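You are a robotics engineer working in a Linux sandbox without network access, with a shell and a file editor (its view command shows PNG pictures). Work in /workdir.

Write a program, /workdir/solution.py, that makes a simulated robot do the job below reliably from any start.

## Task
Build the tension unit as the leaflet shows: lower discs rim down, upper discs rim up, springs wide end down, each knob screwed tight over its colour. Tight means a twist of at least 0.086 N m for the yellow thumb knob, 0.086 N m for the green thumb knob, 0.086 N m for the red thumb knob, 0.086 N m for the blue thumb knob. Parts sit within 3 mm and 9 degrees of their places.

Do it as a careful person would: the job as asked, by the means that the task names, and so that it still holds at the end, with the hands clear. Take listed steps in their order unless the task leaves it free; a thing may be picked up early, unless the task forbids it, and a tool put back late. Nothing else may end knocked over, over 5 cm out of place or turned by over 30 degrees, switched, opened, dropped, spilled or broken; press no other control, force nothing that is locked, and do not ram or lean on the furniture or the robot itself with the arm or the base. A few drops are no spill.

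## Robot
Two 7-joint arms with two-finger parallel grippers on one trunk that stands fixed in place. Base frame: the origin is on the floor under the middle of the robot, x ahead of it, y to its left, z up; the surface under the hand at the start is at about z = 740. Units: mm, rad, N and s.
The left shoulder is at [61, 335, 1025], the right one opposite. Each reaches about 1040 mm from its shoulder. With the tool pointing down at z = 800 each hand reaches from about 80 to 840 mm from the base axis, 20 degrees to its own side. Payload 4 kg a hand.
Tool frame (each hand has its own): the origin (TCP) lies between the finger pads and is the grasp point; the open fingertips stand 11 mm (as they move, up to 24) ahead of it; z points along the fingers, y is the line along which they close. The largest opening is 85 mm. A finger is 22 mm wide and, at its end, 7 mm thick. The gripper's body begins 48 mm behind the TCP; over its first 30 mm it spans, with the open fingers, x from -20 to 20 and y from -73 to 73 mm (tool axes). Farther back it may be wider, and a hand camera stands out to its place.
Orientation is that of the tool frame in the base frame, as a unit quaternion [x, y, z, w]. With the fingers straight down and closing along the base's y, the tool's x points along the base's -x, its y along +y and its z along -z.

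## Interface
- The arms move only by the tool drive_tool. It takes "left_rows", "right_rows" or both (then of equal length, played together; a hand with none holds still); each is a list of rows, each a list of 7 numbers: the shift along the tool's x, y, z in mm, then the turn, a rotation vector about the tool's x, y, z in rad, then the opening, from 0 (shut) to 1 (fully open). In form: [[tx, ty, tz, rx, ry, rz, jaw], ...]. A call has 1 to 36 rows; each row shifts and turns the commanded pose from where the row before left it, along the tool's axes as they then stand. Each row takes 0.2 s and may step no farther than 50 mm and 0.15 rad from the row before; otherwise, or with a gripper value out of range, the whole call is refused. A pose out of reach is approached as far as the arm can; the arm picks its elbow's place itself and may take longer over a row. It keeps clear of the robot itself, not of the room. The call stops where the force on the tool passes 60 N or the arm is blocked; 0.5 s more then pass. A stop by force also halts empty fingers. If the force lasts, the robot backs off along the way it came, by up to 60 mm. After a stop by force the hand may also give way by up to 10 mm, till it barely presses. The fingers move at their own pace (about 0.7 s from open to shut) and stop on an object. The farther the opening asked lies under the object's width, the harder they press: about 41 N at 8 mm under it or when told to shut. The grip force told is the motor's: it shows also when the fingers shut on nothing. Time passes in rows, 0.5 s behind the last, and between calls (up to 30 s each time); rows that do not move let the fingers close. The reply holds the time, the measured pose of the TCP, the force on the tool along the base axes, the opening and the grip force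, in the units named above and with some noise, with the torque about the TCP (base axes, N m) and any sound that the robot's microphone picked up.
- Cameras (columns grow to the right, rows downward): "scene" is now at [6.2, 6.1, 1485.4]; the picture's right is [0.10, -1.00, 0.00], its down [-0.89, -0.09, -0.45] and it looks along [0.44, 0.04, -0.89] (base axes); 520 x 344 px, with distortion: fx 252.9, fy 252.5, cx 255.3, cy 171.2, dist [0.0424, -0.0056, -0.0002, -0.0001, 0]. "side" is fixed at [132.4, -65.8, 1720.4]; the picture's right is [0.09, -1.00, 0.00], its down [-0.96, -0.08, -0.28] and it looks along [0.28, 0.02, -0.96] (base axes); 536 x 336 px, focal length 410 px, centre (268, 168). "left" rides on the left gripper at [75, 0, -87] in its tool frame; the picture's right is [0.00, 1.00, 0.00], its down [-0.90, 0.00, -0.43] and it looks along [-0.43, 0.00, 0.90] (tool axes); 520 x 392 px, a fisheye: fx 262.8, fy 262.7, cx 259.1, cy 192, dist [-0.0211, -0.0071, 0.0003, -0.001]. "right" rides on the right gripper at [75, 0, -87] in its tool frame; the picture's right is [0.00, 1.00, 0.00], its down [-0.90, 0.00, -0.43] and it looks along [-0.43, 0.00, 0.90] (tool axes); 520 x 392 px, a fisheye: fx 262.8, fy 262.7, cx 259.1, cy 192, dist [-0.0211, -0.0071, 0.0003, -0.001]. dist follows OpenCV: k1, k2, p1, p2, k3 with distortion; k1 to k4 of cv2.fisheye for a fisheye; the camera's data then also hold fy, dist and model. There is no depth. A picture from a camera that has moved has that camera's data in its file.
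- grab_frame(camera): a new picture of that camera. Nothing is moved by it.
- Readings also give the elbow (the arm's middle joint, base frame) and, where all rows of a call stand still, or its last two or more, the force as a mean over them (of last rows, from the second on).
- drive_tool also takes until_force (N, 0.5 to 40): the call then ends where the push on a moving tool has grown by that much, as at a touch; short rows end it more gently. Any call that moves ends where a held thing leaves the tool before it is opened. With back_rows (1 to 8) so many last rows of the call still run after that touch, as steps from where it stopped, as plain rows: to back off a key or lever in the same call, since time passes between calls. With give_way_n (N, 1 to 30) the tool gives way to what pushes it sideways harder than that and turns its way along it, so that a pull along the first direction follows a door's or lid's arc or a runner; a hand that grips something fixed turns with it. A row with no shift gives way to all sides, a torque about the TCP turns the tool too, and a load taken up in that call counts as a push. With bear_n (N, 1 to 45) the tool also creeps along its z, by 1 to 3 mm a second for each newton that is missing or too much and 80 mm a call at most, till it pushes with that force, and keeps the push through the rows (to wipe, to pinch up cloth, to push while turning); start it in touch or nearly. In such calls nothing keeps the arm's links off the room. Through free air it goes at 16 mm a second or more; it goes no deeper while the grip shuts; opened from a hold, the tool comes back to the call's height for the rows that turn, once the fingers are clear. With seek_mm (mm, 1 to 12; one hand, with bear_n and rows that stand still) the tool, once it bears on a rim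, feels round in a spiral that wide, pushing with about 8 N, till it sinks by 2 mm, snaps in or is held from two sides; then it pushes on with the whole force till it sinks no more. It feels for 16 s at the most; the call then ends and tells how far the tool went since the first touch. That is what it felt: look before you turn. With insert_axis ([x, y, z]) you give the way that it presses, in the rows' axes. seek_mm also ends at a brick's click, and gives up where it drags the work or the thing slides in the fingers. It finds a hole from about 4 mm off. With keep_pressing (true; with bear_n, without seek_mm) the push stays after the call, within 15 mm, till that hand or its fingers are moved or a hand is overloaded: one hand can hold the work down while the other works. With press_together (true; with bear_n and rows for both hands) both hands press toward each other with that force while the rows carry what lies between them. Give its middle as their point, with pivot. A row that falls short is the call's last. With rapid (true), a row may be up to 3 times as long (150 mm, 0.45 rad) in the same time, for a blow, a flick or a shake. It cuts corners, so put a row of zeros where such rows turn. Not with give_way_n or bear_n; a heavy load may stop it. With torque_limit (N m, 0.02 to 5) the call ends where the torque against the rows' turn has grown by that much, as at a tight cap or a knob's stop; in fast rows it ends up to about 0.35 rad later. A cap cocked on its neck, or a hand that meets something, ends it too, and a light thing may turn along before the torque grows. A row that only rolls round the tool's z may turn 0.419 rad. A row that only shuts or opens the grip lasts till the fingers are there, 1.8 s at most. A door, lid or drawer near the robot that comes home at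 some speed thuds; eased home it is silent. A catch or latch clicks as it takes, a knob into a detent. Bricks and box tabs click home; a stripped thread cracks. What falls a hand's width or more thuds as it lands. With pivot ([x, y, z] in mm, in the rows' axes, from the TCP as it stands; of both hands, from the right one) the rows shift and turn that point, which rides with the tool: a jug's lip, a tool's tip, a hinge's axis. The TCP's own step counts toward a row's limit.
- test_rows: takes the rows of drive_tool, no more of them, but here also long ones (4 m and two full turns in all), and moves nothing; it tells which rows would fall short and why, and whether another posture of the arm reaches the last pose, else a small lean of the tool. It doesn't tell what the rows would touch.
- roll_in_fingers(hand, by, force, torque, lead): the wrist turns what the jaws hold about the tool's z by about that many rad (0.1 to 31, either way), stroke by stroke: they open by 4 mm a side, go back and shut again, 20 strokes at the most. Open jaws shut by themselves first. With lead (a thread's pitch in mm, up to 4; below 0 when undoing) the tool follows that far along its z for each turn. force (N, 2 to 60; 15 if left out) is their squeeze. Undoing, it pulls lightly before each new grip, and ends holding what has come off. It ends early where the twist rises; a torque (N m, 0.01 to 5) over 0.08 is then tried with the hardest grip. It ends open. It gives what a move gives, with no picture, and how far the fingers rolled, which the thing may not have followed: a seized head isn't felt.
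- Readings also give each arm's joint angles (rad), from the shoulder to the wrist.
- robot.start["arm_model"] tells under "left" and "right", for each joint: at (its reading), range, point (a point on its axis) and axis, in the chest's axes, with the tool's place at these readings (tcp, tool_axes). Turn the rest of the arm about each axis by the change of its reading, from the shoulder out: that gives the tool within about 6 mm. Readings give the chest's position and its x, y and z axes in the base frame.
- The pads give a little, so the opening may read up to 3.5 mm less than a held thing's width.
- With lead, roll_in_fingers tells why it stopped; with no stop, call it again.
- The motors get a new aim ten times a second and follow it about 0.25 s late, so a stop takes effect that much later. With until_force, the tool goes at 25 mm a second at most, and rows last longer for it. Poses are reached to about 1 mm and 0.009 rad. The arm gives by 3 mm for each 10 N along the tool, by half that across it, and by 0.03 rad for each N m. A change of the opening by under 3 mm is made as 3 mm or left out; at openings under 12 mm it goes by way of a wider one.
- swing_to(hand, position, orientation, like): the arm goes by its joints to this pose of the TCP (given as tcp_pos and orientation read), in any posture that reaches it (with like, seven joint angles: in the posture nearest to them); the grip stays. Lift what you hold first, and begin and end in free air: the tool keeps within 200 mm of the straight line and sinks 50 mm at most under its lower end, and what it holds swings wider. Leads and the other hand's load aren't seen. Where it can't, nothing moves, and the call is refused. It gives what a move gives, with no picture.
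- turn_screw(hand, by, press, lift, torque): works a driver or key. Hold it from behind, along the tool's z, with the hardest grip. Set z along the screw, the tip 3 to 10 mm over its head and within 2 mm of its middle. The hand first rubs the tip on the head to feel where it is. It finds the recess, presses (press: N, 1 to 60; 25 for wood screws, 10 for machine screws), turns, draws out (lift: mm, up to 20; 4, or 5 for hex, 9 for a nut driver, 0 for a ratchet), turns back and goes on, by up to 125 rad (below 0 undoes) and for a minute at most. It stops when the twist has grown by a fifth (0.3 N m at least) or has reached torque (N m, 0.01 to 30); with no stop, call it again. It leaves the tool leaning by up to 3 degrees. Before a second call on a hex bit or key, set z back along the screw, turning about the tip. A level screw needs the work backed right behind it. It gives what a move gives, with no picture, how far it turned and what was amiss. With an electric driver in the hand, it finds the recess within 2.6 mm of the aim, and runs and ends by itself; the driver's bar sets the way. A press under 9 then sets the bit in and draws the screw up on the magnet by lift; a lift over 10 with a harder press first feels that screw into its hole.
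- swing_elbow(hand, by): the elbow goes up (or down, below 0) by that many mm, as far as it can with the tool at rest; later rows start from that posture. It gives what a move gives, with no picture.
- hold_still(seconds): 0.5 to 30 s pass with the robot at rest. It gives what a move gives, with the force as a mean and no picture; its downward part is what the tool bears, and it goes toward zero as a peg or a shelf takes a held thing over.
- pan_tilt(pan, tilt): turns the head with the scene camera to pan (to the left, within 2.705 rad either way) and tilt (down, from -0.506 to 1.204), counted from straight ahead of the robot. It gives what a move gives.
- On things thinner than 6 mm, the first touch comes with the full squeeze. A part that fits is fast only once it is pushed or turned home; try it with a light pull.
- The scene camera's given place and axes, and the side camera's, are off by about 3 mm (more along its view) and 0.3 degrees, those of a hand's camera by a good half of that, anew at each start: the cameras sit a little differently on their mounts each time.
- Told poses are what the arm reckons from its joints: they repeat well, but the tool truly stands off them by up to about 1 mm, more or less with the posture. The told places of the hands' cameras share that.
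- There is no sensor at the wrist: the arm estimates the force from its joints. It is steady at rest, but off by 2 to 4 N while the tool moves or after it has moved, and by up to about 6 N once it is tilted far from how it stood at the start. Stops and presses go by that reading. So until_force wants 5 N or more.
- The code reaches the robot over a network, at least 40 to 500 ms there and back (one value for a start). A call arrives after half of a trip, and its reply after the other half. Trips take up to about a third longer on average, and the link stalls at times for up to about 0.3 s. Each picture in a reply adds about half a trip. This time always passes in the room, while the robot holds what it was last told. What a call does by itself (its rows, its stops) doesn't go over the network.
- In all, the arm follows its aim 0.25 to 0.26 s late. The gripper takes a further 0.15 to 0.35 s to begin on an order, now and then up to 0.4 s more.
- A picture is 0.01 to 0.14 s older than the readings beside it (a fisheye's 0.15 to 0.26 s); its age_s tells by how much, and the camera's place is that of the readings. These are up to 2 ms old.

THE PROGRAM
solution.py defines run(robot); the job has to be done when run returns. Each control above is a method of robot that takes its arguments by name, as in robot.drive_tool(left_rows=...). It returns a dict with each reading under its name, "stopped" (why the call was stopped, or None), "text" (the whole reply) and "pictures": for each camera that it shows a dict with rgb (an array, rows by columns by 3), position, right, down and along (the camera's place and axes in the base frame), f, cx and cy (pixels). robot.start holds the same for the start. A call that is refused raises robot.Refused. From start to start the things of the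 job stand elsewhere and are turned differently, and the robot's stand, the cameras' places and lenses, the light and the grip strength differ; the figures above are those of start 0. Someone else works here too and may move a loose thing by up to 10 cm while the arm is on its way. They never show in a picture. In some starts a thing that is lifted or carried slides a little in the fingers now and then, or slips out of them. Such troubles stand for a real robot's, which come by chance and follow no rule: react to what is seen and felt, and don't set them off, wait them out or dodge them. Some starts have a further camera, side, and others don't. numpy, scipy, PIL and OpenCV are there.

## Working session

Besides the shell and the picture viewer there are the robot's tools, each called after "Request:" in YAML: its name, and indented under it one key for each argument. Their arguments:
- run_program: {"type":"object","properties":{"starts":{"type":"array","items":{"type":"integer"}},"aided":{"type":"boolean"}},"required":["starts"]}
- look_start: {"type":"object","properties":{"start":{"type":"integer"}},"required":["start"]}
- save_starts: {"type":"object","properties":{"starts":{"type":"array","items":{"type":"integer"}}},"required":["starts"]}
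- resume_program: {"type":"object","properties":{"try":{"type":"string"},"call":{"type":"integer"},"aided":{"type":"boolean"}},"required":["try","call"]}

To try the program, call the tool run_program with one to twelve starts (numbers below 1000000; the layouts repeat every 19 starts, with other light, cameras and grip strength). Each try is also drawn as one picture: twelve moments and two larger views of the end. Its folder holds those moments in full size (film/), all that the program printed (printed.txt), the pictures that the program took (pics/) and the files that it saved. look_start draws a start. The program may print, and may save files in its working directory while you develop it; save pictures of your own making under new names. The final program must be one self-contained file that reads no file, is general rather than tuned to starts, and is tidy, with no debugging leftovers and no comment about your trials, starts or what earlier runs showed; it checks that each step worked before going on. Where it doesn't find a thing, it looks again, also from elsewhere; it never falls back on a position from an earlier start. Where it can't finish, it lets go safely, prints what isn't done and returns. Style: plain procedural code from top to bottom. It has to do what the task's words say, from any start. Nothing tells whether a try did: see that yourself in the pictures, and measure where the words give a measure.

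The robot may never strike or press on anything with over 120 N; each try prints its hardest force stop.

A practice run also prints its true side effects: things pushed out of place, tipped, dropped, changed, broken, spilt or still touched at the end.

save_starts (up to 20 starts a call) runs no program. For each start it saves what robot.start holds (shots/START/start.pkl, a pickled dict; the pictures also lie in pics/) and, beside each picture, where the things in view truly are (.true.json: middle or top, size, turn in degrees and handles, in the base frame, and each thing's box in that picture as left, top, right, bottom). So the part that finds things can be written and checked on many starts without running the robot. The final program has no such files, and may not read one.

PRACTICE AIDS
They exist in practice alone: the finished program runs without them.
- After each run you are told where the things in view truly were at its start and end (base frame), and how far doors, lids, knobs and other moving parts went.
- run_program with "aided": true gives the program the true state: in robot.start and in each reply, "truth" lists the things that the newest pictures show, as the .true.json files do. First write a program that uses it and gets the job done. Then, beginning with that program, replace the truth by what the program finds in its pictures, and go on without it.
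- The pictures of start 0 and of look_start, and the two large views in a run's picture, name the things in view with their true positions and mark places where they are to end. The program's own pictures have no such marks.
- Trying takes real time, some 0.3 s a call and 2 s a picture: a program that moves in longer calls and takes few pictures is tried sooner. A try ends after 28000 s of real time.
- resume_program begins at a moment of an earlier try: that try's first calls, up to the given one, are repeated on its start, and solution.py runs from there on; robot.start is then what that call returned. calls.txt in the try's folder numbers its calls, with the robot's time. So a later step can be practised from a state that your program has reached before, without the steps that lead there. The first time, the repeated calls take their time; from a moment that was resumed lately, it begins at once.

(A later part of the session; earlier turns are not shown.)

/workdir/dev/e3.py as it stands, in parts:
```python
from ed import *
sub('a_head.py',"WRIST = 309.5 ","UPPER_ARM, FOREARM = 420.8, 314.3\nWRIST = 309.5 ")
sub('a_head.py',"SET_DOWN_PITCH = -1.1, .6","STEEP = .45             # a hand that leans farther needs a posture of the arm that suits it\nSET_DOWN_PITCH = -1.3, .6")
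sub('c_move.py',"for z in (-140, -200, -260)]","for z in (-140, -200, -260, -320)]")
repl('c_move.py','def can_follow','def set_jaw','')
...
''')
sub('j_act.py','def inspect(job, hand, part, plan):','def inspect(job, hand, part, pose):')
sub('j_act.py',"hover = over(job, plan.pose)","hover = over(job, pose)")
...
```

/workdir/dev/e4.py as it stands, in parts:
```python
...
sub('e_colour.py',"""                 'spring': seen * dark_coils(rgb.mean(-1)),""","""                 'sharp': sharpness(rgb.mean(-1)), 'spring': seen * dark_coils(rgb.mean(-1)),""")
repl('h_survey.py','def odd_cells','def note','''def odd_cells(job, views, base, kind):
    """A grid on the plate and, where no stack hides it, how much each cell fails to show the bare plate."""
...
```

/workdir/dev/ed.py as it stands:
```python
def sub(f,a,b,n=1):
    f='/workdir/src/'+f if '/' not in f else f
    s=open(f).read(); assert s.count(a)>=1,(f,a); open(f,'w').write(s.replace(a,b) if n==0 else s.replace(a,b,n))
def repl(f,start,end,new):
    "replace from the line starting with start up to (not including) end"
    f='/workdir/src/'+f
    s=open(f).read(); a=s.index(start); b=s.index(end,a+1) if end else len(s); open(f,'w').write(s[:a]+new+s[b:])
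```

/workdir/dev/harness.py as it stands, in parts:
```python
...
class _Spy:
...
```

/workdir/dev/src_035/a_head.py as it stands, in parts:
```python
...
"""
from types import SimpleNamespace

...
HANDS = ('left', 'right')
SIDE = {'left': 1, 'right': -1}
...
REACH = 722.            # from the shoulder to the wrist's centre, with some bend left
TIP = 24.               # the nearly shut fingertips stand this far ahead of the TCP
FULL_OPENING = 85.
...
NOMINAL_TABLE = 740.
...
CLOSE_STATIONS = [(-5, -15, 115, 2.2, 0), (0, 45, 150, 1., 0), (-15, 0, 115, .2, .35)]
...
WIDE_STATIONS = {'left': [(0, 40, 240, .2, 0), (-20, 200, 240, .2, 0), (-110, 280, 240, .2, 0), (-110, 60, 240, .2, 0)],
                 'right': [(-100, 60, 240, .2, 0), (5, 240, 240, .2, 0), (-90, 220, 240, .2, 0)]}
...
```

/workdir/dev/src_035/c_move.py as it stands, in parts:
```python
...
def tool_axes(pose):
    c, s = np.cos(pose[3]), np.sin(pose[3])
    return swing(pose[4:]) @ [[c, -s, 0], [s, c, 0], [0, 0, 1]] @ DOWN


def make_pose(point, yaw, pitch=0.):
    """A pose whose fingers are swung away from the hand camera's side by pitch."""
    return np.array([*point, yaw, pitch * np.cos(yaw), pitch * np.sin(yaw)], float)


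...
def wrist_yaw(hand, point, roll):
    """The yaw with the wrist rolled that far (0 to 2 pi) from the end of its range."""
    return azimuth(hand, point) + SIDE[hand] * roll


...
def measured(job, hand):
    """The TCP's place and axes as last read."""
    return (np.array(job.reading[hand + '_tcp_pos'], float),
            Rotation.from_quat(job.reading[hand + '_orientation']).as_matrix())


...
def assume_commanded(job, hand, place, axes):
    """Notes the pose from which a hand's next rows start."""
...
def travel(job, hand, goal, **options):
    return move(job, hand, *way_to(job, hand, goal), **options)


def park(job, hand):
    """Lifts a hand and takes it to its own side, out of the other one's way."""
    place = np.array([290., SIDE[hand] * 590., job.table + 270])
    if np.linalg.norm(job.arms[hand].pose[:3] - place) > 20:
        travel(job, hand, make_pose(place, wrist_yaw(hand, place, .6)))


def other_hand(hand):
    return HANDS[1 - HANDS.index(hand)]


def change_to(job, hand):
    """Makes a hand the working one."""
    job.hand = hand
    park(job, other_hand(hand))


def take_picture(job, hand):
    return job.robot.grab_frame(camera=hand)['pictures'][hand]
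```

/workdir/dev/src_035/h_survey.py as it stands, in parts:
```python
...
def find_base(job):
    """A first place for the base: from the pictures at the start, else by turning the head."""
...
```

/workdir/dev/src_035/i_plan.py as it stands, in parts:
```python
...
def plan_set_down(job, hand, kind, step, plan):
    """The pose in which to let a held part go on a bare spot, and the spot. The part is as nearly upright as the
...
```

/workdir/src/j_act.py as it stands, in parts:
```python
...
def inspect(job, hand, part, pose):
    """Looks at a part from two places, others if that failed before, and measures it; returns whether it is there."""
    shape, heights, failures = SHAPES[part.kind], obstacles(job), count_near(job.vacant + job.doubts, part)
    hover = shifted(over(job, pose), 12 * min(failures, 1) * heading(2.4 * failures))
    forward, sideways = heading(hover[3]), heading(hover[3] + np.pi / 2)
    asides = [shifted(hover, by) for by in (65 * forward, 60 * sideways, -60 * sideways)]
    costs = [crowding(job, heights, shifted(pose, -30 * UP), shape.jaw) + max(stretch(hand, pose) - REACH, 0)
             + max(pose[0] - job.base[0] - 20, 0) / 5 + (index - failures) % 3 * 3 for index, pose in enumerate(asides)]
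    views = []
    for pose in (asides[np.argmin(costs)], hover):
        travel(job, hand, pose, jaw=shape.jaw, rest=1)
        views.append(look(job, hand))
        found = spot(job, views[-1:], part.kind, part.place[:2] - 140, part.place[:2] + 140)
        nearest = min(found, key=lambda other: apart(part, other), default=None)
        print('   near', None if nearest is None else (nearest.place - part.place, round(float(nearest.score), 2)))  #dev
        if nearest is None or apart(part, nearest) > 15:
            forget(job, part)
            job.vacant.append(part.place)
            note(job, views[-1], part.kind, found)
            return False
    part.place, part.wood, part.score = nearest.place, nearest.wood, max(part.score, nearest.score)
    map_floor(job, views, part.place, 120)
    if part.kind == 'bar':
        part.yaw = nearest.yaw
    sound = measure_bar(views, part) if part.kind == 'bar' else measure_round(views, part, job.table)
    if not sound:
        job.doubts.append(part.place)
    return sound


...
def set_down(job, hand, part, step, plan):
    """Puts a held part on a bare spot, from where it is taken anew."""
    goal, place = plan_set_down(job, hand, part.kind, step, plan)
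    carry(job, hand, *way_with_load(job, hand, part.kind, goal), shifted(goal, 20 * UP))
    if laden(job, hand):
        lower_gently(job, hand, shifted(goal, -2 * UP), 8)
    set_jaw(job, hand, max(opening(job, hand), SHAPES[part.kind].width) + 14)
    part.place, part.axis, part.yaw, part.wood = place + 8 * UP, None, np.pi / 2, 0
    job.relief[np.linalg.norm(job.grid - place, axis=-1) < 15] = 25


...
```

```bash
cd /workdir; cat src/d_base.py src/e_colour.py src/f_find.py src/g_fit.py; cat dev/harness.py; cat lg.sh ev.sh; cat dev/ed.py
```

```text
# ---------------------------------------------------------------- the base

def post_places(base):
    """The four rings' centres from the base's (x, y, z, yaw), leftmost first."""
    return base[:3] + np.outer([1.5, .5, -.5, -1.5], POST_PITCH * heading(base[3] + np.pi / 2))


def spot_base(view):
    """The best match of four coloured rings in a row on white: its score and (x, y, z, yaw)."""
    cell = 2.
    grid = level_grid((250, -350), (860, 560), NOMINAL_TABLE + PLATE, cell)
    brightness = view.rgb.min(-1)
    low, high = np.percentile(brightness, [88, 97])
    white = np.median(view.rgb[(brightness >= low) & (brightness <= high)], 0)
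    top = sample(view.rgb, project(view, grid)) / white
    colourful = saturation(top) * (top.max(-1) > .2)
    pale = np.minimum(top.min(-1), .8) * (colourful < .25)
    ring = (cv2.filter2D(np.minimum(colourful, .6), -1, ring_kernel(9, 17, cell))
            + cv2.filter2D(pale, -1, ring_kernel(22, 29, cell)))
    best = 0, None
    for yaw in np.radians(np.arange(-40, 41, 2)):
        row = np.min([cv2.warpAffine(ring, np.float32([[1, 0, -dy], [0, 1, -dx]]), ring.shape[::-1])
                      for dx, dy, _ in post_places(np.array([0, 0, 0, yaw])) / cell], 0)
        if row.max() > best[0]:
            best = row.max(), np.r_[grid[np.unravel_index(row.argmax(), row.shape)], yaw]
    return best


def ring_edges(view, base, span):
    """Pixels on the rings' outlines, found within span of where base puts them, and their rings."""
    spokes = heading(np.linspace(0, 2 * np.pi, 60, endpoint=False))
    radii = RING_RADIUS + np.arange(-span, span + .1, .2)
    pixels, rings = [], []
    for index, centre in enumerate(post_places(base)):
        rgb = sample(view.rgb, project(view, centre + spokes[:, None] * radii[:, None]))
        inner, outer = rgb[:, :4].mean(1), rgb[:, -4:].mean(1)
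        clean = (saturation(inner) > saturation(outer) + .2) & (outer.min(1) > inner.min(1) + 40)
        paleness = rgb.min(-1)
        share = (paleness - inner.min(1)[:, None]) / (outer.min(1) - inner.min(1) + 1e-3)[:, None]
        edge = radii[-1] + .1 - .2 * np.clip(share, -.1, 1.1).sum(1)
        pixels.append(project(view, centre + spokes * edge[:, None])[clean])
        rings += [index] * clean.sum()
    return np.concatenate(pixels), np.array(rings, int)


def tempered(residuals, scale):
    """Residuals whose squares count ever less beyond scale, so that outliers do little harm."""
    return np.sign(residuals) * scale * np.sqrt(np.log1p((residuals / scale) ** 2))


def fit_base(pictures, base):
    """The base's pose and the camera's mounting error that explain the rings in all pictures."""
    x = np.r_[base, np.zeros(7)]
    for span in (7, 4, 3, 3):
        edges = [ring_edges(make_view(picture, x[4:10]), x[:4], span) for picture in pictures]
        if sum(len(rings) > 100 for _, rings in edges) < 3:
            raise Failed('the rings of the base are not seen')

        def gaps(x):
            return np.concatenate([
                np.linalg.norm(on_level(make_view({**picture, 'rgb': 0}, x[4:10]), pixels, x[2])
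                               - post_places(x[:4])[rings], axis=1) - RING_RADIUS - x[10]
                for picture, (pixels, rings) in zip(pictures, edges)])

        def misfit(x):
            return np.r_[tempered(gaps(x), span / 6) / 2.2, x[4:7] / [1.5, 1.5, 3.5], x[7:10] / .0035,
                         tempered(x[2] - NOMINAL_TABLE - PLATE, 1.) / .7]

        x = least_squares(misfit, x, x_scale=[1, 1, 1, .01, 1, 1, 1, .01, .01, .01, 1]).x
    if np.median(abs(gaps(x))) > .6:
        raise Failed('the rings of the base do not fit')
    return x[:4], x[4:10]


# ---------------------------------------------------------------- colours

def chroma(rgb):
    """Red and blue against green, on a scale that does not depend on the exposure."""
    logs = np.log(rgb + 4)
    return logs[..., ::2] - logs[..., 1:2]


def colour_cast(views, base):
    """How far a camera shows the bare table before the base from its usual hue."""
    strip = level_grid(base[:2] - [190, 150], base[:2] + [-60, 150], base[2] - PLATE, 4)
    hues = np.concatenate([chroma(sample(view.rgb, project(view, strip))).reshape(-1, 2) for view in views])
    return np.median(hues[hues[:, 0] < -.02], 0) - HUES['table']


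def past_fingers(view, width):
    """The pixels of a hand camera that show neither the gripper nor the rim of the lens."""
    pixels = np.moveaxis(np.indices(view.rgb.shape[1::-1]), 0, -1).swapaxes(0, 1)
    local = rays(view, pixels) @ view.axes.T
    direction = local @ CAMERA_AXES
    x, y, _ = np.moveaxis(CAMERA + direction * ((TIP - CAMERA[2]) / np.maximum(direction[..., 2:], .01)), -1, 0)
    return ((x > 14) | ((abs(y) < width / 2 - 2) & (x > -45))) & (local[..., 2] > .47)


def sharpness(light):
    """A map of sharp edges, which shadows do not have."""
    return np.clip((morph(np.log(light + 4), cv2.MORPH_GRADIENT, 1) - .12) / .1, 0, 1)


def dark_coils(light):
    """A map of small, sharply drawn patches that are darker than their surroundings."""
    logs = np.log(light + 4)
    dark = np.clip((morph(logs, cv2.MORPH_CLOSE, 14) - logs - .18) / .2, 0, 1)
    return morph(morph(np.minimum(dark, sharpness(light)), cv2.MORPH_CLOSE, 6), cv2.MORPH_OPEN, 2.3)


def classify(view, cast, width):
    """Adds maps of how much each pixel looks like each material; glaring white counts as metal."""
    rgb = cv2.GaussianBlur(view.rgb, (0, 0), .6)
    hue = (chroma(rgb) - cast) * np.clip((250 - rgb.min(-1, keepdims=True)) / 50, 0, 1)
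    gaps = np.array([np.linalg.norm(hue - usual, axis=-1) for usual in HUES.values()], np.float32)
    shares = np.exp((gaps.min(0) - gaps) / .04)
    seen = past_fingers(view, width).astype(np.float32)
    maps = dict(zip(HUES, seen * shares / shares.sum(0)))
    maps['table'] += maps.pop('bench')
    view.maps = {**maps, 'floor': maps['table'] + maps['wood'], 'seen': seen, 'light': rgb.mean(-1),
                 'sharp': sharpness(rgb.mean(-1)), 'spring': seen * dark_coils(rgb.mean(-1)),
                 'disc': morph(morph(maps['metal'], cv2.MORPH_OPEN, 2), cv2.MORPH_CLOSE, 7)}
    return view


# ---------------------------------------------------------------- finding parts

def top_view(views, grid, name):
    """A map's values at the points of a grid, as a mean in which near views count most."""
    total, weights = 0, 1e-9
    for view in views:
        pixels = project(view, grid)
        weight = (sample(view.maps['seen'], pixels) > .99) * (200 / np.linalg.norm(grid - view.origin, axis=-1)) ** 6
        total, weights = total + weight * sample(view.maps[name], pixels), weights + weight
    return (total / weights).astype(np.float32)


def ring_mean(image, inner, outer):
    return cv2.filter2D(image, -1, ring_kernel(inner, outer, CELL))


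def spot_round(job, views, kind, low, high):
    """Likely places of a kind of round part between two corners: its material with bare floor round it."""
    grid = level_grid(low, high, job.table + (19 if kind == 'disc' else 12), CELL)
    inner, outer, clear, least = {'disc': (6, 10.5, 16, .62), 'spring': (0, 4.5, 10.5, .7)}.get(kind, (0, 9, 17, .5))
    floor, wood, metal, seen = (top_view(views, grid, name) for name in ('floor', 'wood', 'metal', 'seen'))
    material = metal if kind == 'disc' else top_view(views, grid, kind)
    around = ring_mean(seen, clear, clear + 5) + .05
    on_wood = ring_mean(wood, clear, clear + 5) / around
    score = ring_mean(material, inner, outer) * ring_mean(floor, clear, clear + 5) / np.maximum(around, .6)
    if kind == 'spring':
        # Dark seams are too thin and a tray's pegs and edges too wooden, though wood shows through a spring on it.
        score *= np.clip((ring_mean(material, 0, 6.1) - .6) / .22, 0, 1)
        score *= np.minimum(ring_mean(metal + floor - wood, 0, 6.5) / np.clip(3 * (1.02 - on_wood), .2, .6), 1)
    peaks = (score == cv2.dilate(score, np.ones((11, 11)))) & (score > least * job.strictness)
    return [SimpleNamespace(kind=kind, place=grid[i, j], axis=None, score=score[i, j], wood=on_wood[i, j])
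            for i, j in np.argwhere(peaks)]


def spot_bar(job, views, low, high):
    """The likeliest place of the bar between two corners: a strip of metal with bare floor on both sides."""
    grid = level_grid(np.subtract(low, 100), np.add(high, 100), job.table + SHAPES['bar'].height, CELL)
    metal, floor, seen = (top_view(views, grid, name) for name in ('metal', 'floor', 'seen'))
    offsets = np.moveaxis(np.mgrid[-55:56, -55:56], 0, -1) * CELL
    best = SimpleNamespace(score=0)
    for yaw in np.radians(np.arange(0, 180, 3)):
        along, across = abs(offsets @ heading(yaw)[:2]), abs(offsets @ heading(yaw + np.pi / 2)[:2])
        strip = (along < BAR_LENGTH / 2 - 3) & (across < 4.5)
        border = (along < BAR_LENGTH / 2 + 14) & (across < 16) & ((along > BAR_LENGTH / 2 + 4) | (across > 11))
        strip, border = (mask.astype(np.float32) / mask.sum() for mask in (strip, border))
        score = cv2.filter2D(metal + .6 * (1 - seen), -1, strip) * cv2.filter2D(floor + .6 * (1 - seen), -1, border)
        score = score[50:-50, 50:-50]
        if score.max() > best.score:
            place = grid[50:, 50:][np.unravel_index(score.argmax(), score.shape)] - UP * SHAPES['bar'].height / 2
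            best = SimpleNamespace(kind='bar', place=place, axis=None, yaw=yaw, score=score.max(), wood=0)
    return [best] if best.score > .55 * job.strictness else []


def spot(job, views, kind, low, high):
    """Likely places of a kind of loose part between two corners."""
    found = spot_bar(job, views, low, high) if kind == 'bar' else spot_round(job, views, kind, low, high)
    return [part for part in found if job.top[cells_of(job, part.place)]
            and not any(apart(part, other) < 22 for other in job.foreign)]


def cells_of(job, points):
    """The indices of points in the maps of the table."""
    cells = np.clip(np.round((points[..., :2] - job.grid[0, 0, :2]) / CELL), 0, np.array(job.grid.shape[:2]) - 1)
    return tuple(cells.astype(int).T)


def apart(part, other):
    return np.linalg.norm(part.place[:2] - other.place[:2])


def outline_points(kind, centre, axis):
    """Points on the circles that bound a round part."""
    across = np.linalg.svd(axis[None])[2][1:]
    spokes = heading(np.linspace(0, 2 * np.pi, 20, endpoint=False))[:, :2] @ across
    return np.concatenate([centre + along * axis + radius * spokes for radius, along in SHAPES[kind].profile])


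def fit_outline(views, part, table):
    """The centre and axis with which a round part best covers its material in the views, and the misfit."""
    normals = heading(np.linspace(0, 2 * np.pi, 24, endpoint=False))[:, :2].T
    supports = table + np.array([0] * int(part.wood < .6) + [TRAY] * int(part.wood > .15))
    may_lean = part.wood > .1 and (part.kind != 'disc' or part.wood < .45)
    windows = []
    for view in views:
        size = (18 if part.kind == 'spring' else 24) * view.focal[0] / np.linalg.norm(part.place - view.origin)
        steps = np.arange(-size, size, 1.5)
        pixels = np.stack(np.meshgrid(steps, steps), -1) + project(view, part.place)
        seen = sample(view.maps['seen'], pixels) > .99
        windows.append((view, pixels[seen] @ normals, sample(view.maps[part.kind], pixels)[seen]))

    def misfit(x, turn):
        axis = turn @ swing(x[3:5]) @ UP
        points = outline_points(part.kind, x[:3], axis)
        gaps = [np.clip(.5 + x[5] - (reach - (project(view, points) @ normals).max(0)).max(1) / 2, 0, 1) - share
                for view, reach, share in windows]
        afloat = min(points[:, 2].min() - supports, key=abs)
        pegged = part.kind == 'disc' and part.wood > .15 and afloat > 0
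        leaning = x[3:5] if abs(turn[2, 2]) > .5 else [axis[2] - turn[2, 2]]
        return np.concatenate(gaps + [[x[5], 0 if pegged else afloat], np.divide(leaning, .2 if may_lean else .04)])

    lying = (np.pi / 2 + TAPER) * heading(np.arange(8) * np.pi / 4)
    fits = []
    for turn in map(swing, [[0, 0]] if part.kind == 'disc' else [[0, 0], [np.pi, 0], *lying]):
        for support in supports:
            z = support - outline_points(part.kind, np.zeros(3), turn @ UP)[:, 2].min()
            fit = least_squares(misfit, np.r_[part.place[:2], z, 0, 0, 0], args=(turn,), x_scale=[1, 1, 1, .1, .1, .3],
                                ftol=1e-3, max_nfev=20)
            fits.append((fit.cost, fit.x[:3], turn @ swing(fit.x[3:5]) @ UP))
    print('   costs', [(round(float(c), 1), round(float(a[2]), 2), round(p[2])) for c, p, a in sorted(fits, key=lambda f: f[0])[:5]])  #dev
    cost, centre, axis = min(fits, key=lambda fit: fit[0] * (1 if fit[2][2] > .9 else 1.2))
    return centre, axis, 2 * cost / (sum(share.sum() for _, _, share in windows) + 1)


def rim_contrast(views, centre, axis):
    """How much brighter a disc's edge is than the band within it: a rim that stands up shows so."""
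    spokes = (outline_points('disc', np.zeros(3), axis)[:20] + axis) / SHAPES['disc'].profile[0][0]
    rings = centre + spokes[:, None] * np.array([10., 10.5, 11.5, 12.])[:, None]
    blue = np.log(np.concatenate([sample(view.rgb, project(view, rings))[..., 2] for view in views]) + 4)
    return np.median(blue[:, 2:].mean(1) - blue[:, :2].mean(1))


def hub_height(views, centre, axis):
    """How far a disc's hole lies above its rim, along the axis."""
    heights = np.arange(-8, 12, .5)
    circle = outline_points('disc', np.zeros(3), axis)[:20] + axis
    hole = centre + heights[:, None, None] * axis + np.concatenate([share * circle for share in (.08, .16, .24, .3)])
    return heights[np.argmin(sum(sample(view.maps['metal'], project(view, hole)).mean(1) for view in views))]


def hole_light(views, centre, table):
    """How bright the floor shows through a lying disc's hole: under a dish with its rim down it is dark."""
    spokes = heading(np.linspace(0, 2 * np.pi, 24, endpoint=False))
    middles = level_grid(centre[:2] - 2.5, centre[:2] + 2.6, centre[2] + 3, .5).reshape(-1, 1, 3)
    around = np.r_[centre[:2], table] + spokes[None] * 19
    return np.mean([sample(view.maps['light'], project(view, middles + 1.2 * spokes)).mean(1).min()
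                    / np.median(sample(view.maps['light'], project(view, around))) for view in views])


def measure_round(views, part, table):
    """Sets a round part's place and axis from close views; returns whether it looks as it should."""
    place, axis, misfit = fit_outline(views, part, table)
    if abs(axis[2]) > np.cos(.25 if part.kind == 'disc' else .15):
        axis = np.sign(axis[2]) * UP
    if part.kind == 'disc' and axis[2] == 1:
        print('   rim', rim_contrast(views, place, axis), hub_height(views, place, axis), place[2], hole_light(views, place, table))  #dev
        if part.wood > .15 and place[2] > table + ON_PEG - 6:
            raised = hub_height(views, place, axis) - 7 * rim_contrast(views, place, axis) - (place[2] - table - ON_PEG)
            axis = UP if raised > 2.5 else -UP
            place[2] = table + ON_PEG - 1.5 * axis[2]
        else:
            axis = UP if hole_light(views, place, table) < .72 else -UP
            place += 1.8 * axis
    print('   fit', part.kind, place, axis, 'misfit %.3f' % misfit, 'moved', place - part.place)  #dev
    part.place, part.axis = place, axis
    return misfit < (.3 if part.kind == 'disc' else .4) and table - 2 < place[2] < table + 55


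def find_hole(view, place, yaw):
    """The pixel of the darkest dot on the bar near a place, and how dark it is."""
    along, across = np.meshgrid(np.arange(-16, 16.1, .25), np.arange(-8, 8.1, .25), indexing='ij')
    pixels = project(view, place + along[..., None] * heading(yaw) + across[..., None] * heading(yaw + np.pi / 2))
    light = cv2.GaussianBlur(sample(view.maps['light'], pixels), (0, 0), 4)
    flanks = np.min([np.roll(light, by, axis) for by, axis in ((22, 0), (-22, 0), (17, 1), (-17, 1))], 0)
    darkness = ((flanks - light) / (flanks + 10) * (sample(view.maps['seen'], pixels) > .99))[22:-22, 17:-17]
    index = np.unravel_index(darkness.argmax(), darkness.shape)
    return pixels[22:, 17:][index], darkness[index]


def measure_bar(views, part):
    """Sets the bar's place, yaw and upward axis from its two holes; returns whether they were seen."""
    holes = []
    for end in (-1, 1):
        guess = part.place + end * BAR_HOLE * heading(part.yaw) + UP * SHAPES['bar'].height / 2
        dots = [(view, *find_hole(view, guess, part.yaw)) for view in views]
        print('   holes', [(round(float(d), 2), on_level(v, p, guess[2])) for v, p, d in dots])  #dev
        dots = [(view, pixel) for view, pixel, darkness in dots if darkness > .15]
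        if not dots:
            return False
        holes.append(least_squares(lambda x: np.concatenate(
            [project(view, x) - pixel for view, pixel in dots] + [[(x[2] - guess[2]) / 20]]), guess).x)
    holes = np.array(holes)
    print('   bar', holes.ravel(), np.linalg.norm(holes[1] - holes[0]))  #dev
    along = holes[1] - holes[0]
    part.yaw = np.arctan2(along[1], along[0])
    slope = along[2] / np.linalg.norm(along)
    part.axis = UP if abs(slope) < .06 else UP * np.sqrt(1 - slope ** 2) - slope * heading(part.yaw)
    part.place = holes.mean(0) - part.axis * SHAPES['bar'].height / 2
    return abs(np.linalg.norm(along) - 2 * BAR_HOLE) < 3




# ---- dev harness
import time as _time
DEV = {}
np.set_printoptions(suppress=True, precision=2, linewidth=200)
class _Spy:
    def __init__(s, robot):
        s._r = robot; s.start = robot.start; s.Refused = robot.Refused; s.n = 0; s.truth = []; s.drop = None
    def hook(s, job, hand, tag, step=None):
        if tag == 'picked':
            s.drop = DEV['drop'](job, hand, step) if 'drop' in DEV else None; s.arm = job.arms[hand]
        if tag == 'screw': return DEV.get('noscrew')
    def __getattr__(s, name):
        f = getattr(s._r, name)
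        def call(**kw):
            if s.drop is not None and name == 'drive_tool':
                key = [k for k in kw if 'rows' in k][0]; rows = kw[key]; p, a, path = s.arm.place, s.arm.axes, []
                for x in rows: p, a = p + a @ x[:3], a @ Rotation.from_rotvec(x[3:6]).as_matrix(); path.append(p)
                k = int(s.drop * len(rows)) if s.drop < 1 else int(np.argmax(np.linalg.norm((np.array(path) - p)[:, :2], axis=1) < s.drop)); s.drop = None
                rows = [list(x) for x in (rows + [[0] * 7] * 3)[:k + 3]]
                for x in rows[k:]: x[6] = .5
                print('   DROP at row', k, 'of', len(kw[key])); f(**{key: rows}); r = f(**{key: [[0] * 7]}); r['stopped'] = 'dropped'; s.n += 2
            else: r = f(**kw); s.n += 1
            if 'truth' in r: s.truth = r['truth']
            if name == 'grab_frame':
                print('   #%d pic %s t=%s' % (s.n, kw['camera'], r.get('t'))); return r
            h = kw.get('hand') or ('left' if 'left_rows' in kw else 'right')
            extra = [l for l in r['text'].split('\n') if not l.startswith(('t:', 'left', 'right', 'chest', 'head', 'truth'))]
            if h + '_tcp_pos' not in r: print('   #%d' % s.n, name, r['text']); return r
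            R = Rotation.from_quat(r[h + '_orientation']).as_matrix()
            print('   #%d t=%.1f %s %s n=%d %s' % (s.n, r['t'], name[:5], h[0], len(kw.get(h + '_rows', [])), {k: v for k, v in kw.items() if 'rows' not in k and k != 'hand'} or ''),
                  r[h + '_tcp_pos'], 'yaw %.3f z(%.3f %.3f)' % (np.arctan2(-R[0, 1], R[1, 1]), R[0, 2], R[1, 2]), 'op', r[h + '_opening'], 'g', r[h + '_grip_force'],
                  'F', r[h + '_wrist_force'], 'Tz', r[h + '_ft_torque'][2], 'q', np.array(r[h + '_joint angles'][2:]), [e[:110] for e in extra] or '')
            return r
        return call
_run = run
def run(robot):
    try: _run(_Spy(robot))
    except Exception:
        import traceback; print('CRASH', traceback.format_exc())
    print('cpu', round(_time.process_time(), 1)); print(('.' * 100 + '\n') * DEV.get('dots', 22))
#!/bin/bash
# lg.sh run from to : compact log
sed -e 's/np.float64//g; s/np.float32//g; s/the commanded pose is now the measured one//; s/ drive / /; s/array//g' runs/$1/printed.txt | grep -v '^\.\.\.\.' | awk -v a="${2:-CAL}" -v b="${3:-zzzz}" '$0~a{p=1} p&&$0~b&&!($0~a){exit} p' | cut -c1-${W:-230}
#!/bin/bash
# ev.sh run [from] [to]: events only
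W=400 ./lg.sh $1 "${2:-STEP}" "${3:-zzzz}" | grep -v " pic \|hook\|costs\|holes\|^   rim" | awk '!/^   #/ || /passed its limit|blocked|left the tool|seek|short|thud/' | sed -e "s/plan namespace//; s/, offset=.*direct=/ /; s/\['stops so far[^']*', //; s/stopped in row//; s/ moved .*//; s/\(\.[0-9][0-9]\)[0-9]*/\1/g; s/  */ /g; s/{'bear_n.*} / SEEK /" | cut -c1-${W:-150}
def sub(f,a,b,n=1):
    f='/workdir/src/'+f if '/' not in f else f
    s=open(f).read(); assert s.count(a)>=1,(f,a); open(f,'w').write(s.replace(a,b) if n==0 else s.replace(a,b,n))
def repl(f,start,end,new):
    "replace from the line starting with start up to (not including) end"
    f='/workdir/src/'+f
    s=open(f).read(); a=s.index(start); b=s.index(end,a+1) if end else len(s); open(f,'w').write(s[:a]+new+s[b:])
```

```bash
cd /workdir; ls runs | tail -30; ls runs/036*40*; head -30 runs/036*40*/printed.txt | cut -c1-260; head -8 runs/036*40*/calls.txt | cut -c1-600
```

```text
033_start14
033_start3
033_start8
034_start11
034_start8
035_start31
035_start32
035_start33
035_start34
035_start35
035_start36
035_start37
035_start38
035_start39
035_start40
035_start41
035_start42
036_start33
036_start40
036_start41
036_start43
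036_start44
036_start45
036_start46
036_start47
036_start48
036_start49
036_start50
036_start51
037_start40
calls.txt
film
film.png
pics
printed.txt
solution.py
   #1 t=4.1 drive l n=14  [289.7, 589.7, 1010.4] yaw 1.445 z(0.003 -0.000) op 85.3 g 0.0 F [0.9, 0.9, -1.2] Tz 0.11 q [ 0.29  1.84 -0.04  1.17  2.6 ] 
   #2 t=7.3 drive r n=15  [454.9, -33.4, 906.1] yaw -1.120 z(-0.002 0.001) op 85.3 g 0.0 F [-0.8, 0.7, -0.6] Tz 0.02 q [1.63 1.58 1.08 1.51 0.55] 
   #3 pic right t=None
   #4 t=8.2 drive r n=10  [456.6, -32.7, 905.5] yaw -1.068 z(0.003 0.012) op 85.3 g 0.0 F [-1.0, 0.5, -0.2] Tz 0.05 q [1.69 1.59 1.04 1.45 0.63] 
   #5 pic right t=None
   #6 t=9.5 drive r n=17  [457.4, -20.3, 897.4] yaw -0.784 z(0.059 0.043) op 85.3 g 0.1 F [-0.7, -0.5, -0.6] Tz 0.09 q [1.59 1.64 1.18 1.48 0.81] 
   #7 pic right t=None
   #8 t=11.0 drive r n=15  [431.6, -21.5, 921.9] yaw -0.388 z(0.048 0.035) op 85.3 g 0.2 F [0.3, -1.1, -0.5] Tz -0.02 q [1.62 1.67 1.06 1.45 1.2 ] 
   #9 pic right t=None
   #10 t=13.3 drive r n=8  [469.3, -203.1, 979.8] yaw 0.108 z(-0.004 -0.000) op 85.3 g 0.0 F [-1.7, 0.8, -1.2] Tz 0.0 q [1.35 1.68 1.02 1.71 1.99] 
   #11 pic right t=None
   #12 t=15.2 drive r n=6  [374.0, -182.4, 980.6] yaw 0.247 z(0.002 0.002) op 85.3 g 0.1 F [0.4, 0.0, -0.2] Tz -0.01 q [1.22 1.93 0.91 1.64 1.86] 
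   #13 pic right t=None
CAL right [466.38  39.61 767.57  -0.  ] -0.04456889062033058 [ 0.54  2.39 -2.34] [ 0.26 -0.22 -0.1 ]
   #14 t=20.9 drive r n=16  [290.1, -589.5, 1009.4] yaw -1.442 z(0.000 -0.003) op 85.3 g 0.1 F [-0.4, 0.0, -0.7] Tz -0.07 q [1.13 1.86 0.9  1.76 1.42] 
   #15 t=24.9 drive l n=17  [460.5, 24.7, 854.2] yaw 1.545 z(-0.003 -0.003) op 85.3 g 0.1 F [-0.5, -0.9, -0.7] Tz -0.02 q [-0.13  1.58  0.09  0.91  0.87] 
   #16 pic left t=None
   #17 t=28.0 drive l n=12  [465.8, 85.0, 889.9] yaw 0.448 z(0.004 -0.001) op 85.3 g 0.0 F [1.0, 1.5, 0.1] Tz 0.07 q [-0.45  1.64  0.3   0.97  1.89] 
   #18 pic left t=None
   #19 t=30.9 drive l n=11  [451.1, 39.5, 855.6] yaw -0.446 z(0.305 -0.144) op 85.3 g 0.1 F [1.0, 1.3, 0.2] Tz 0.02 q [-0.42  2.    0.79  0.43  2.18] 
   #20 pic left t=None
   #21 t=32.7 drive l n=4  [465.9, 78.9, 980.4] yaw -0.362 z(-0.002 0.000) op 85.3 g 0.0 F [0.2, 0.6, -0.9] Tz 0.03 q [-0.68  1.47  0.35  1.25  2.66] 
   #22 pic left t=None
   #23 t=34.9 drive l n=7  [446.4, 239.7, 979.8] yaw -0.038 z(0.000 0.004) op 85.3 g 0.0 F [1.8, 0.1, 0.0] Tz 0.09 q [-0.63  1.74  0.23  1.13  2.72] 
   #24 pic left t=None
   #25 t=36.8 drive l n=6  [356.6, 319.6, 979.7] yaw 0.156 z(0.004 -0.002) op 85.3 g 0.1 F [1.0, 0.8, 0.6] Tz 0.06 q [-0.58  2.02  0.05  1.05  2.9 ] 
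   #26 pic left t=None
   #27 t=39.1 drive l n=8  [356.6, 99.0, 979.8] yaw -0.470 z(-0.002 0.000) op 85.3 g 0.1 F [0.1, 0.2, 0.7] Tz 0.06 q [-0.83  1.8   0.27  1.13  2.67] 
   #28 pic left t=None
CAL left [465.67  40.45 768.74   0.  ] 0.06565397190194053 [-0.02  0.55  0.19] [ 0.25 -0.18  0.16]
1 4.1 s drive_tool
2 7.3 s drive_tool
3 7.3 s grab_frame
4 8.2 s drive_tool
5 8.3 s grab_frame
6 9.5 s drive_tool
7 9.6 s grab_frame
8 11.0 s drive_tool
```

```bash
cd /workdir; ls shots | head -40 | tr '\n' ' '; python - <<'E'
import pickle,glob,numpy as np
np.set_printoptions(suppress=True,precision=2,linewidth=200)
for i in range(19):
    try: s=pickle.load(open(f'shots/{i}/start.pkl','rb'))
    except Exception as e: print(i,e); continue
    print(i,np.array(s['left_joint angles']),np.array(s['left_tcp_pos']).round(),np.array(s['right_joint angles']),np.array(s['right_tcp_pos']).round())
import pprint; pprint.pprint(s['arm_model'],width=200,compact=True)
E
cat runs/037_start40/printed.txt | head -40 | cut -c1-300
```

```text
0 1 10 11 12 13 14 15 16 17 18 2 3 4 5 6 7 8 9 0 [ 0.22  0.36 -0.45  1.35  0.15  1.46  2.48] [ 447.  108. 1077.] [-0.79  0.62 -1.5   1.55  0.62  1.54  2.42] [ 456. -297. 1055.]
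1 [ 0.13  0.3  -0.43  1.51  0.13  1.36  2.57] [ 435.  148. 1052.] [-0.84  0.6  -1.52  1.54  0.6   1.56  2.46] [ 448. -308. 1069.]
2 [ 0.08  0.59 -0.62  1.24  0.33  1.41  2.47] [ 530.  119. 1018.] [ 0.54  0.53  1.07  1.5  -0.47  1.38 -2.58] [ 518. -383. 1014.]
3 [ 0.52  0.45  1.14  1.39 -0.4   1.55 -2.55] [ 492.  416. 1084.] [ 0.69  0.31 -0.09  1.44  0.03  1.4   2.36] [ 375.  -30. 1062.]
4 [ 0.2   0.4  -0.51  1.41  0.19  1.39  2.43] [ 449.   98. 1047.] [-0.63  0.6  -1.38  1.45  0.59  1.56  2.42] [ 475. -265. 1067.]
5 [ 0.1   0.27 -0.47  1.38  0.12  1.52  2.58] [ 434.  154. 1105.] [-0.54  0.49 -1.13  1.46  0.44  1.47  2.56] [ 478. -258. 1060.]
6 [-0.65  0.44 -1.15  1.48  0.4   1.48  2.63] [ 464.  283. 1072.] [-0.18  0.52 -0.81  1.35  0.37  1.43  2.52] [ 510. -188. 1040.]
7 [-0.05  0.28 -0.64  1.46  0.17  1.45  2.56] [ 430.  164. 1084.] [-0.74  0.68 -1.27  1.44  0.65  1.49  2.63] [ 517. -354. 1024.]
8 [-0.11  0.51 -0.68  1.43  0.33  1.32  2.56] [ 510.  186. 1007.] [-0.59  0.61 -1.24  1.59  0.58  1.37  2.42] [ 478. -259. 1005.]
9 [-0.49  0.74 -1.26  1.42  0.7   1.48  2.4 ] [ 530.  257. 1003.] [-0.1   0.33 -0.77  1.42  0.23  1.48  2.48] [ 433. -153. 1090.]
10 [-0.15  0.28 -0.4   1.44  0.11  1.45  2.9 ] [ 471.  271. 1084.] [-0.31  0.52 -0.95  1.41  0.42  1.42  2.51] [ 501. -212. 1038.]
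11 [-0.04  0.37 -0.41  1.4   0.15  1.4   2.77] [ 496.  222. 1055.] [-0.46  0.56 -1.15  1.44  0.51  1.47  2.46] [ 491. -233. 1046.]
12 [ 0.07  0.51 -0.48  1.33  0.23  1.35  2.59] [ 521.  154. 1016.] [ 0.54  0.48  0.92  1.52 -0.39  1.33 -2.72] [ 517. -354. 1010.]
13 [-0.28  0.51 -0.87  1.42  0.39  1.39  2.54] [ 501.  210. 1031.] [-0.42  0.32 -1.05  1.54  0.28  1.44  2.49] [ 417. -195. 1079.]
14 [-0.07  0.52 -0.69  1.34  0.33  1.39  2.53] [ 516.  170. 1027.] [-0.37  0.55 -0.98  1.52  0.46  1.33  2.49] [ 495. -224. 1004.]
15 [ 0.57  0.48  1.15  1.4  -0.43  1.53 -2.59] [ 504.  389. 1072.] [ 0.26  0.61 -0.41  1.16  0.23  1.42  2.5 ] [ 537.  -84. 1018.]
16 [ 0.04  0.16 -0.36  1.48  0.06  1.51  2.74] [ 411.  205. 1111.] [ 0.02  0.36 -0.66  1.48  0.22  1.38  2.46] [ 440. -133. 1052.]
17 [ 0.06  0.3  -0.53  1.48  0.15  1.4   2.54] [ 435.  150. 1064.] [ 0.07  0.3  -0.55  1.39  0.16  1.49  2.53] [ 437. -144. 1095.]
18 [ 0.07  0.33 -0.56  1.44  0.17  1.43  2.51] [ 438.  138. 1071.] [-0.68  0.45 -1.51  1.51  0.45  1.59  2.33] [ 404. -219. 1106.]
{'left': {'at': [0.06999, 0.32515, -0.56217, 1.44059, 0.17261, 1.42558, 2.51013],
          'axis': [[0.0, 0.0, -1.0], [0.07, 0.9975, 0.0], [0.3187, -0.0224, 0.9476], [0.563, 0.8087, -0.1703], [0.7975, -0.5857, -0.145], [0.5919, 0.806, -0.0003], [-0.0004, 0.0, -1.0]],
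          'point': [[60.0, 330.0, -128.4], [60.4, 335.4, 0.0], [127.9, 337.0, 199.4], [191.3, 327.2, 399.8], [354.0, 199.9, 370.7], [438.3, 137.7, 355.3], [438.2, 137.6, 187.8]],
          'range': [[-3.05433, 3.05433], [-2.19911, 2.19911], [-3.05433, 3.05433], [0.03491, 2.53073], [-3.05433, 3.05433], [-2.04204, 2.04204], [-3.05433, 3.05433]],
          'slides': [False, False, False, False, False, False, False],
          'tcp': [438.1, 137.6, 45.8],
          'tool_axes': [[-1.0, 0.002, 0.0004], [0.002, 1.0, 0.0], [-0.0004, 0.0, -1.0]]},
 'right': {'at': [-0.67876, 0.45187, -1.50587, 1.51564, 0.45326, 1.59122, 2.33124],
           'axis': [[0.0, 0.0, 1.0], [0.6278, 0.7784, 0.0], [-0.3398, 0.2741, -0.8996], [-0.658, 0.6142, 0.4357], [-0.6897, -0.7238, -0.0213], [-0.7239, 0.6899, -0.0023], [-0.0023, 0.001, 1.0]],
           'point': [[60.0, -330.0, -128.4], [56.6, -334.2, 0.0], [124.1, -396.8, 189.3], [191.4, -450.6, 381.3], [331.0, -295.8, 388.5], [403.9, -219.0, 390.8], [404.2, -219.1, 223.3]],
           'range': [[-3.05433, 3.05433], [-2.19911, 2.19911], [-3.05433, 3.05433], [0.03491, 2.53073], [-3.05433, 3.05433], [-2.04204, 2.04204], [-3.05433, 3.05433]],
           'slides': [False, False, False, False, False, False, False],
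           'tcp': [404.5, -219.2, 81.3],
           'tool_axes': [[-1.0, 0.0009, -0.0023], [0.0009, 1.0, -0.001], [0.0023, -0.001, -1.0]]}}
t: 270.4
left_tcp_pos: [291.5, 590.0, 1011.0]
left_orientation: [-0.66, 0.751, 0.001, -0.001]
left_wrist_force: [1.5, 0.6, -0.1]
left_ft_torque: [-0.03, 0.18, -0.03]
left_opening: 32.3
left_grip_force: 0.1
left_joint angles: [-1.428, 0.195, -0.689, 1.81, 0.134, 1.185, 2.396]
left_elbow: [64.1, 408.0, 1438.0]
right_tcp_pos: [352.2, -57.4, 806.1]
right_orientation: [0.413, 0.911, 0.001, 0.002]
right_wrist_force: [-0.4, -0.3, -0.2]
right_ft_torque: [0.03, -0.13, 0.19]
right_opening: 14.0
right_grip_force: 44.4
right_joint angles: [3.063, -1.229, 1.634, 2.021, 1.288, 1.372, 0.386]
right_elbow: [454.1, -348.9, 1172.2]
right hand out of reach, approached as far as the arm can: row 9 (row 9: joint 1 at its end (1 is at the shoulder); short by 13.0 mm and 0.105 rad)
right joints allow a turn about the tool's z of: [3.491, -2.618]
chest position: [0.1, -0.0, 1025.0]
chest axes: [[1.0, 0.0, 0.0], [0.0, 1.0, 0.0], [0.0, 0.0, 1.0]]
head pan, tilt: [0.405, 0.977]
{'left': {'at': [0.2796, 0.3742, -0.4002, 1.29486, 0.14294, 1.50116, 2.47749], 'range': [[-3.05433, 3.05433], [-2.19911, 2.19911], [-3.05433, 3.05433], [0.03491, 2.53073], [-3.05433, 3.05433], [-2.04204, 2.04204], [-3.05433, 3.05433]], 'point': [[60.0, 330.0, -128.4], [61.5, 335.2, 0.0], [137.2, 320
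right hand would fall short: row 1, 2, 3, 4 (row 1: joint 1 at its end (1 is at the shoulder); short by 39.0 mm and 0.0 rad; another posture of the arm reaches the last pose)
t: 271.3
left_tcp_pos: [291.5, 589.9, 1011.0]
left_orientation: [-0.66, 0.751, 0.001, -0.001]
left_wrist_force: [1.5, 0.6, 0.0]
left_ft_torque: [-0.02, 0.17, -0.05]
left_opening: 32.3
left_grip_force: 0.1
left_joint angles: [-1.428, 0.195, -0.689, 1.81, 0.134, 1.185, 2.396]
left_elbow: [64.1, 408.0, 1438.0]
right_tcp_pos: [353.4, -56.8, 806.2]
right_orientation: [0.414, 0.91, 0.001, 0.002]
right_wrist_force: [-0.2, 0.3, -0.2]
right_ft_torque: [-0.1, -0.04, 0.13]
right_opening: 14.0
right_grip_force: 44.6
right_joint angles: [3.061, -1.216, 1.648, 2.018, 1.281, 1.354, 0.394]
```

```bash
cd /workdir/dev; python - <<'E'
from ed import *
sub('a_head.py',"""TIP = 24. ""","""POSTURE = [-.85, .2, 0., 1.8, 0., 1.2, 2.3]     # the joint angles of a parked arm
TIP = 24. """)
repl('c_move.py',"def park(job, hand):","def other_hand",'''def contorted(job, hand):
    """Whether the shoulder or the wrist is bent the other way than usual, which costs the arm much of its reach."""
    joints = job.reading[hand + '_joint angles']
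    return min(joints[1], joints[5]) < 0


def park(job, hand):
    """Lifts a hand and takes it to its own side, out of the other one's way, with the arm in its usual posture."""
    place = np.array([290., SIDE[hand] * 590., job.table + 270])
    pose = make_pose(place, wrist_yaw(hand, place, .6))
    if np.linalg.norm(job.arms[hand].pose[:3] - place) > 20:
        travel(job, hand, pose)
    if contorted(job, hand):
        with suppress(job.robot.Refused):
            job.reading = job.robot.swing_to(hand=hand, position=place.tolist(), like=POSTURE,
                                             orientation=Rotation.from_matrix(tool_axes(pose)).as_quat().tolist())
            assume_commanded(job, hand, *measured(job, hand))


''')
sub('c_move.py',"""    park(job, other_hand(hand))
""","""    park(job, other_hand(hand))
    if contorted(job, hand):
        park(job, hand)
""")
sub('a_head.py',"from types import","from contextlib import suppress\nfrom types import")
sub('h_survey.py',"""    views = []
    for hand in ('right', 'left'):""","""    views = []
    park(job, 'right')
    for hand in ('right', 'left'):""")
sub('j_act.py','''    goal, place = plan_set_down(job, hand, part.kind, step, plan)
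''','''    change_to(job, hand)
    goal, place = plan_set_down(job, hand, part.kind, step, plan)
''')
sub('/workdir/dev/harness.py',"np.array(r[h + '_joint angles'][2:])","np.array(r[h + '_joint angles'])")
sub('/workdir/dev/harness.py',"if not l.startswith(('t:', 'left', 'right', 'chest', 'head', 'truth'))]","if not l.startswith(('t:', 'left_', 'right_', 'left joints', 'right joints', 'chest', 'head', 'truth'))]")
E
cat > /workdir/dev/sc4.py <<'E'
def run(robot):
    spy = _Spy(robot)
    job = SimpleNamespace(robot=spy, reading=robot.start, table=NOMINAL_TABLE, hand=None, arms={}, steps=None,
                          strictness=1., parts=[], foreign=[], doubts=[], vacant=[], missed=[])
    for hand in HANDS:
        job.arms[hand] = SimpleNamespace(jaw=FULL_OPENING)
        assume_commanded(job, hand, *measured(job, hand))
    job.base = find_base(job)
    park(job, 'right')
    for hand in ('right', 'left'):
        change_to(job, hand)
        for ahead, aside, height, roll, pitch in CLOSE_STATIONS + WIDE_STATIONS[hand]:
            point = np.array([job.base[0] + ahead, job.base[1] + SIDE[hand] * aside, job.table + height])
            travel(job, hand, make_pose(point, wrist_yaw(hand, point, roll), pitch), jaw=FULL_OPENING, rest=1)
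    park(job, 'left')
E
cd /workdir; ./mk.sh dev/sc4.py
```

```text
1522 solution.py
```

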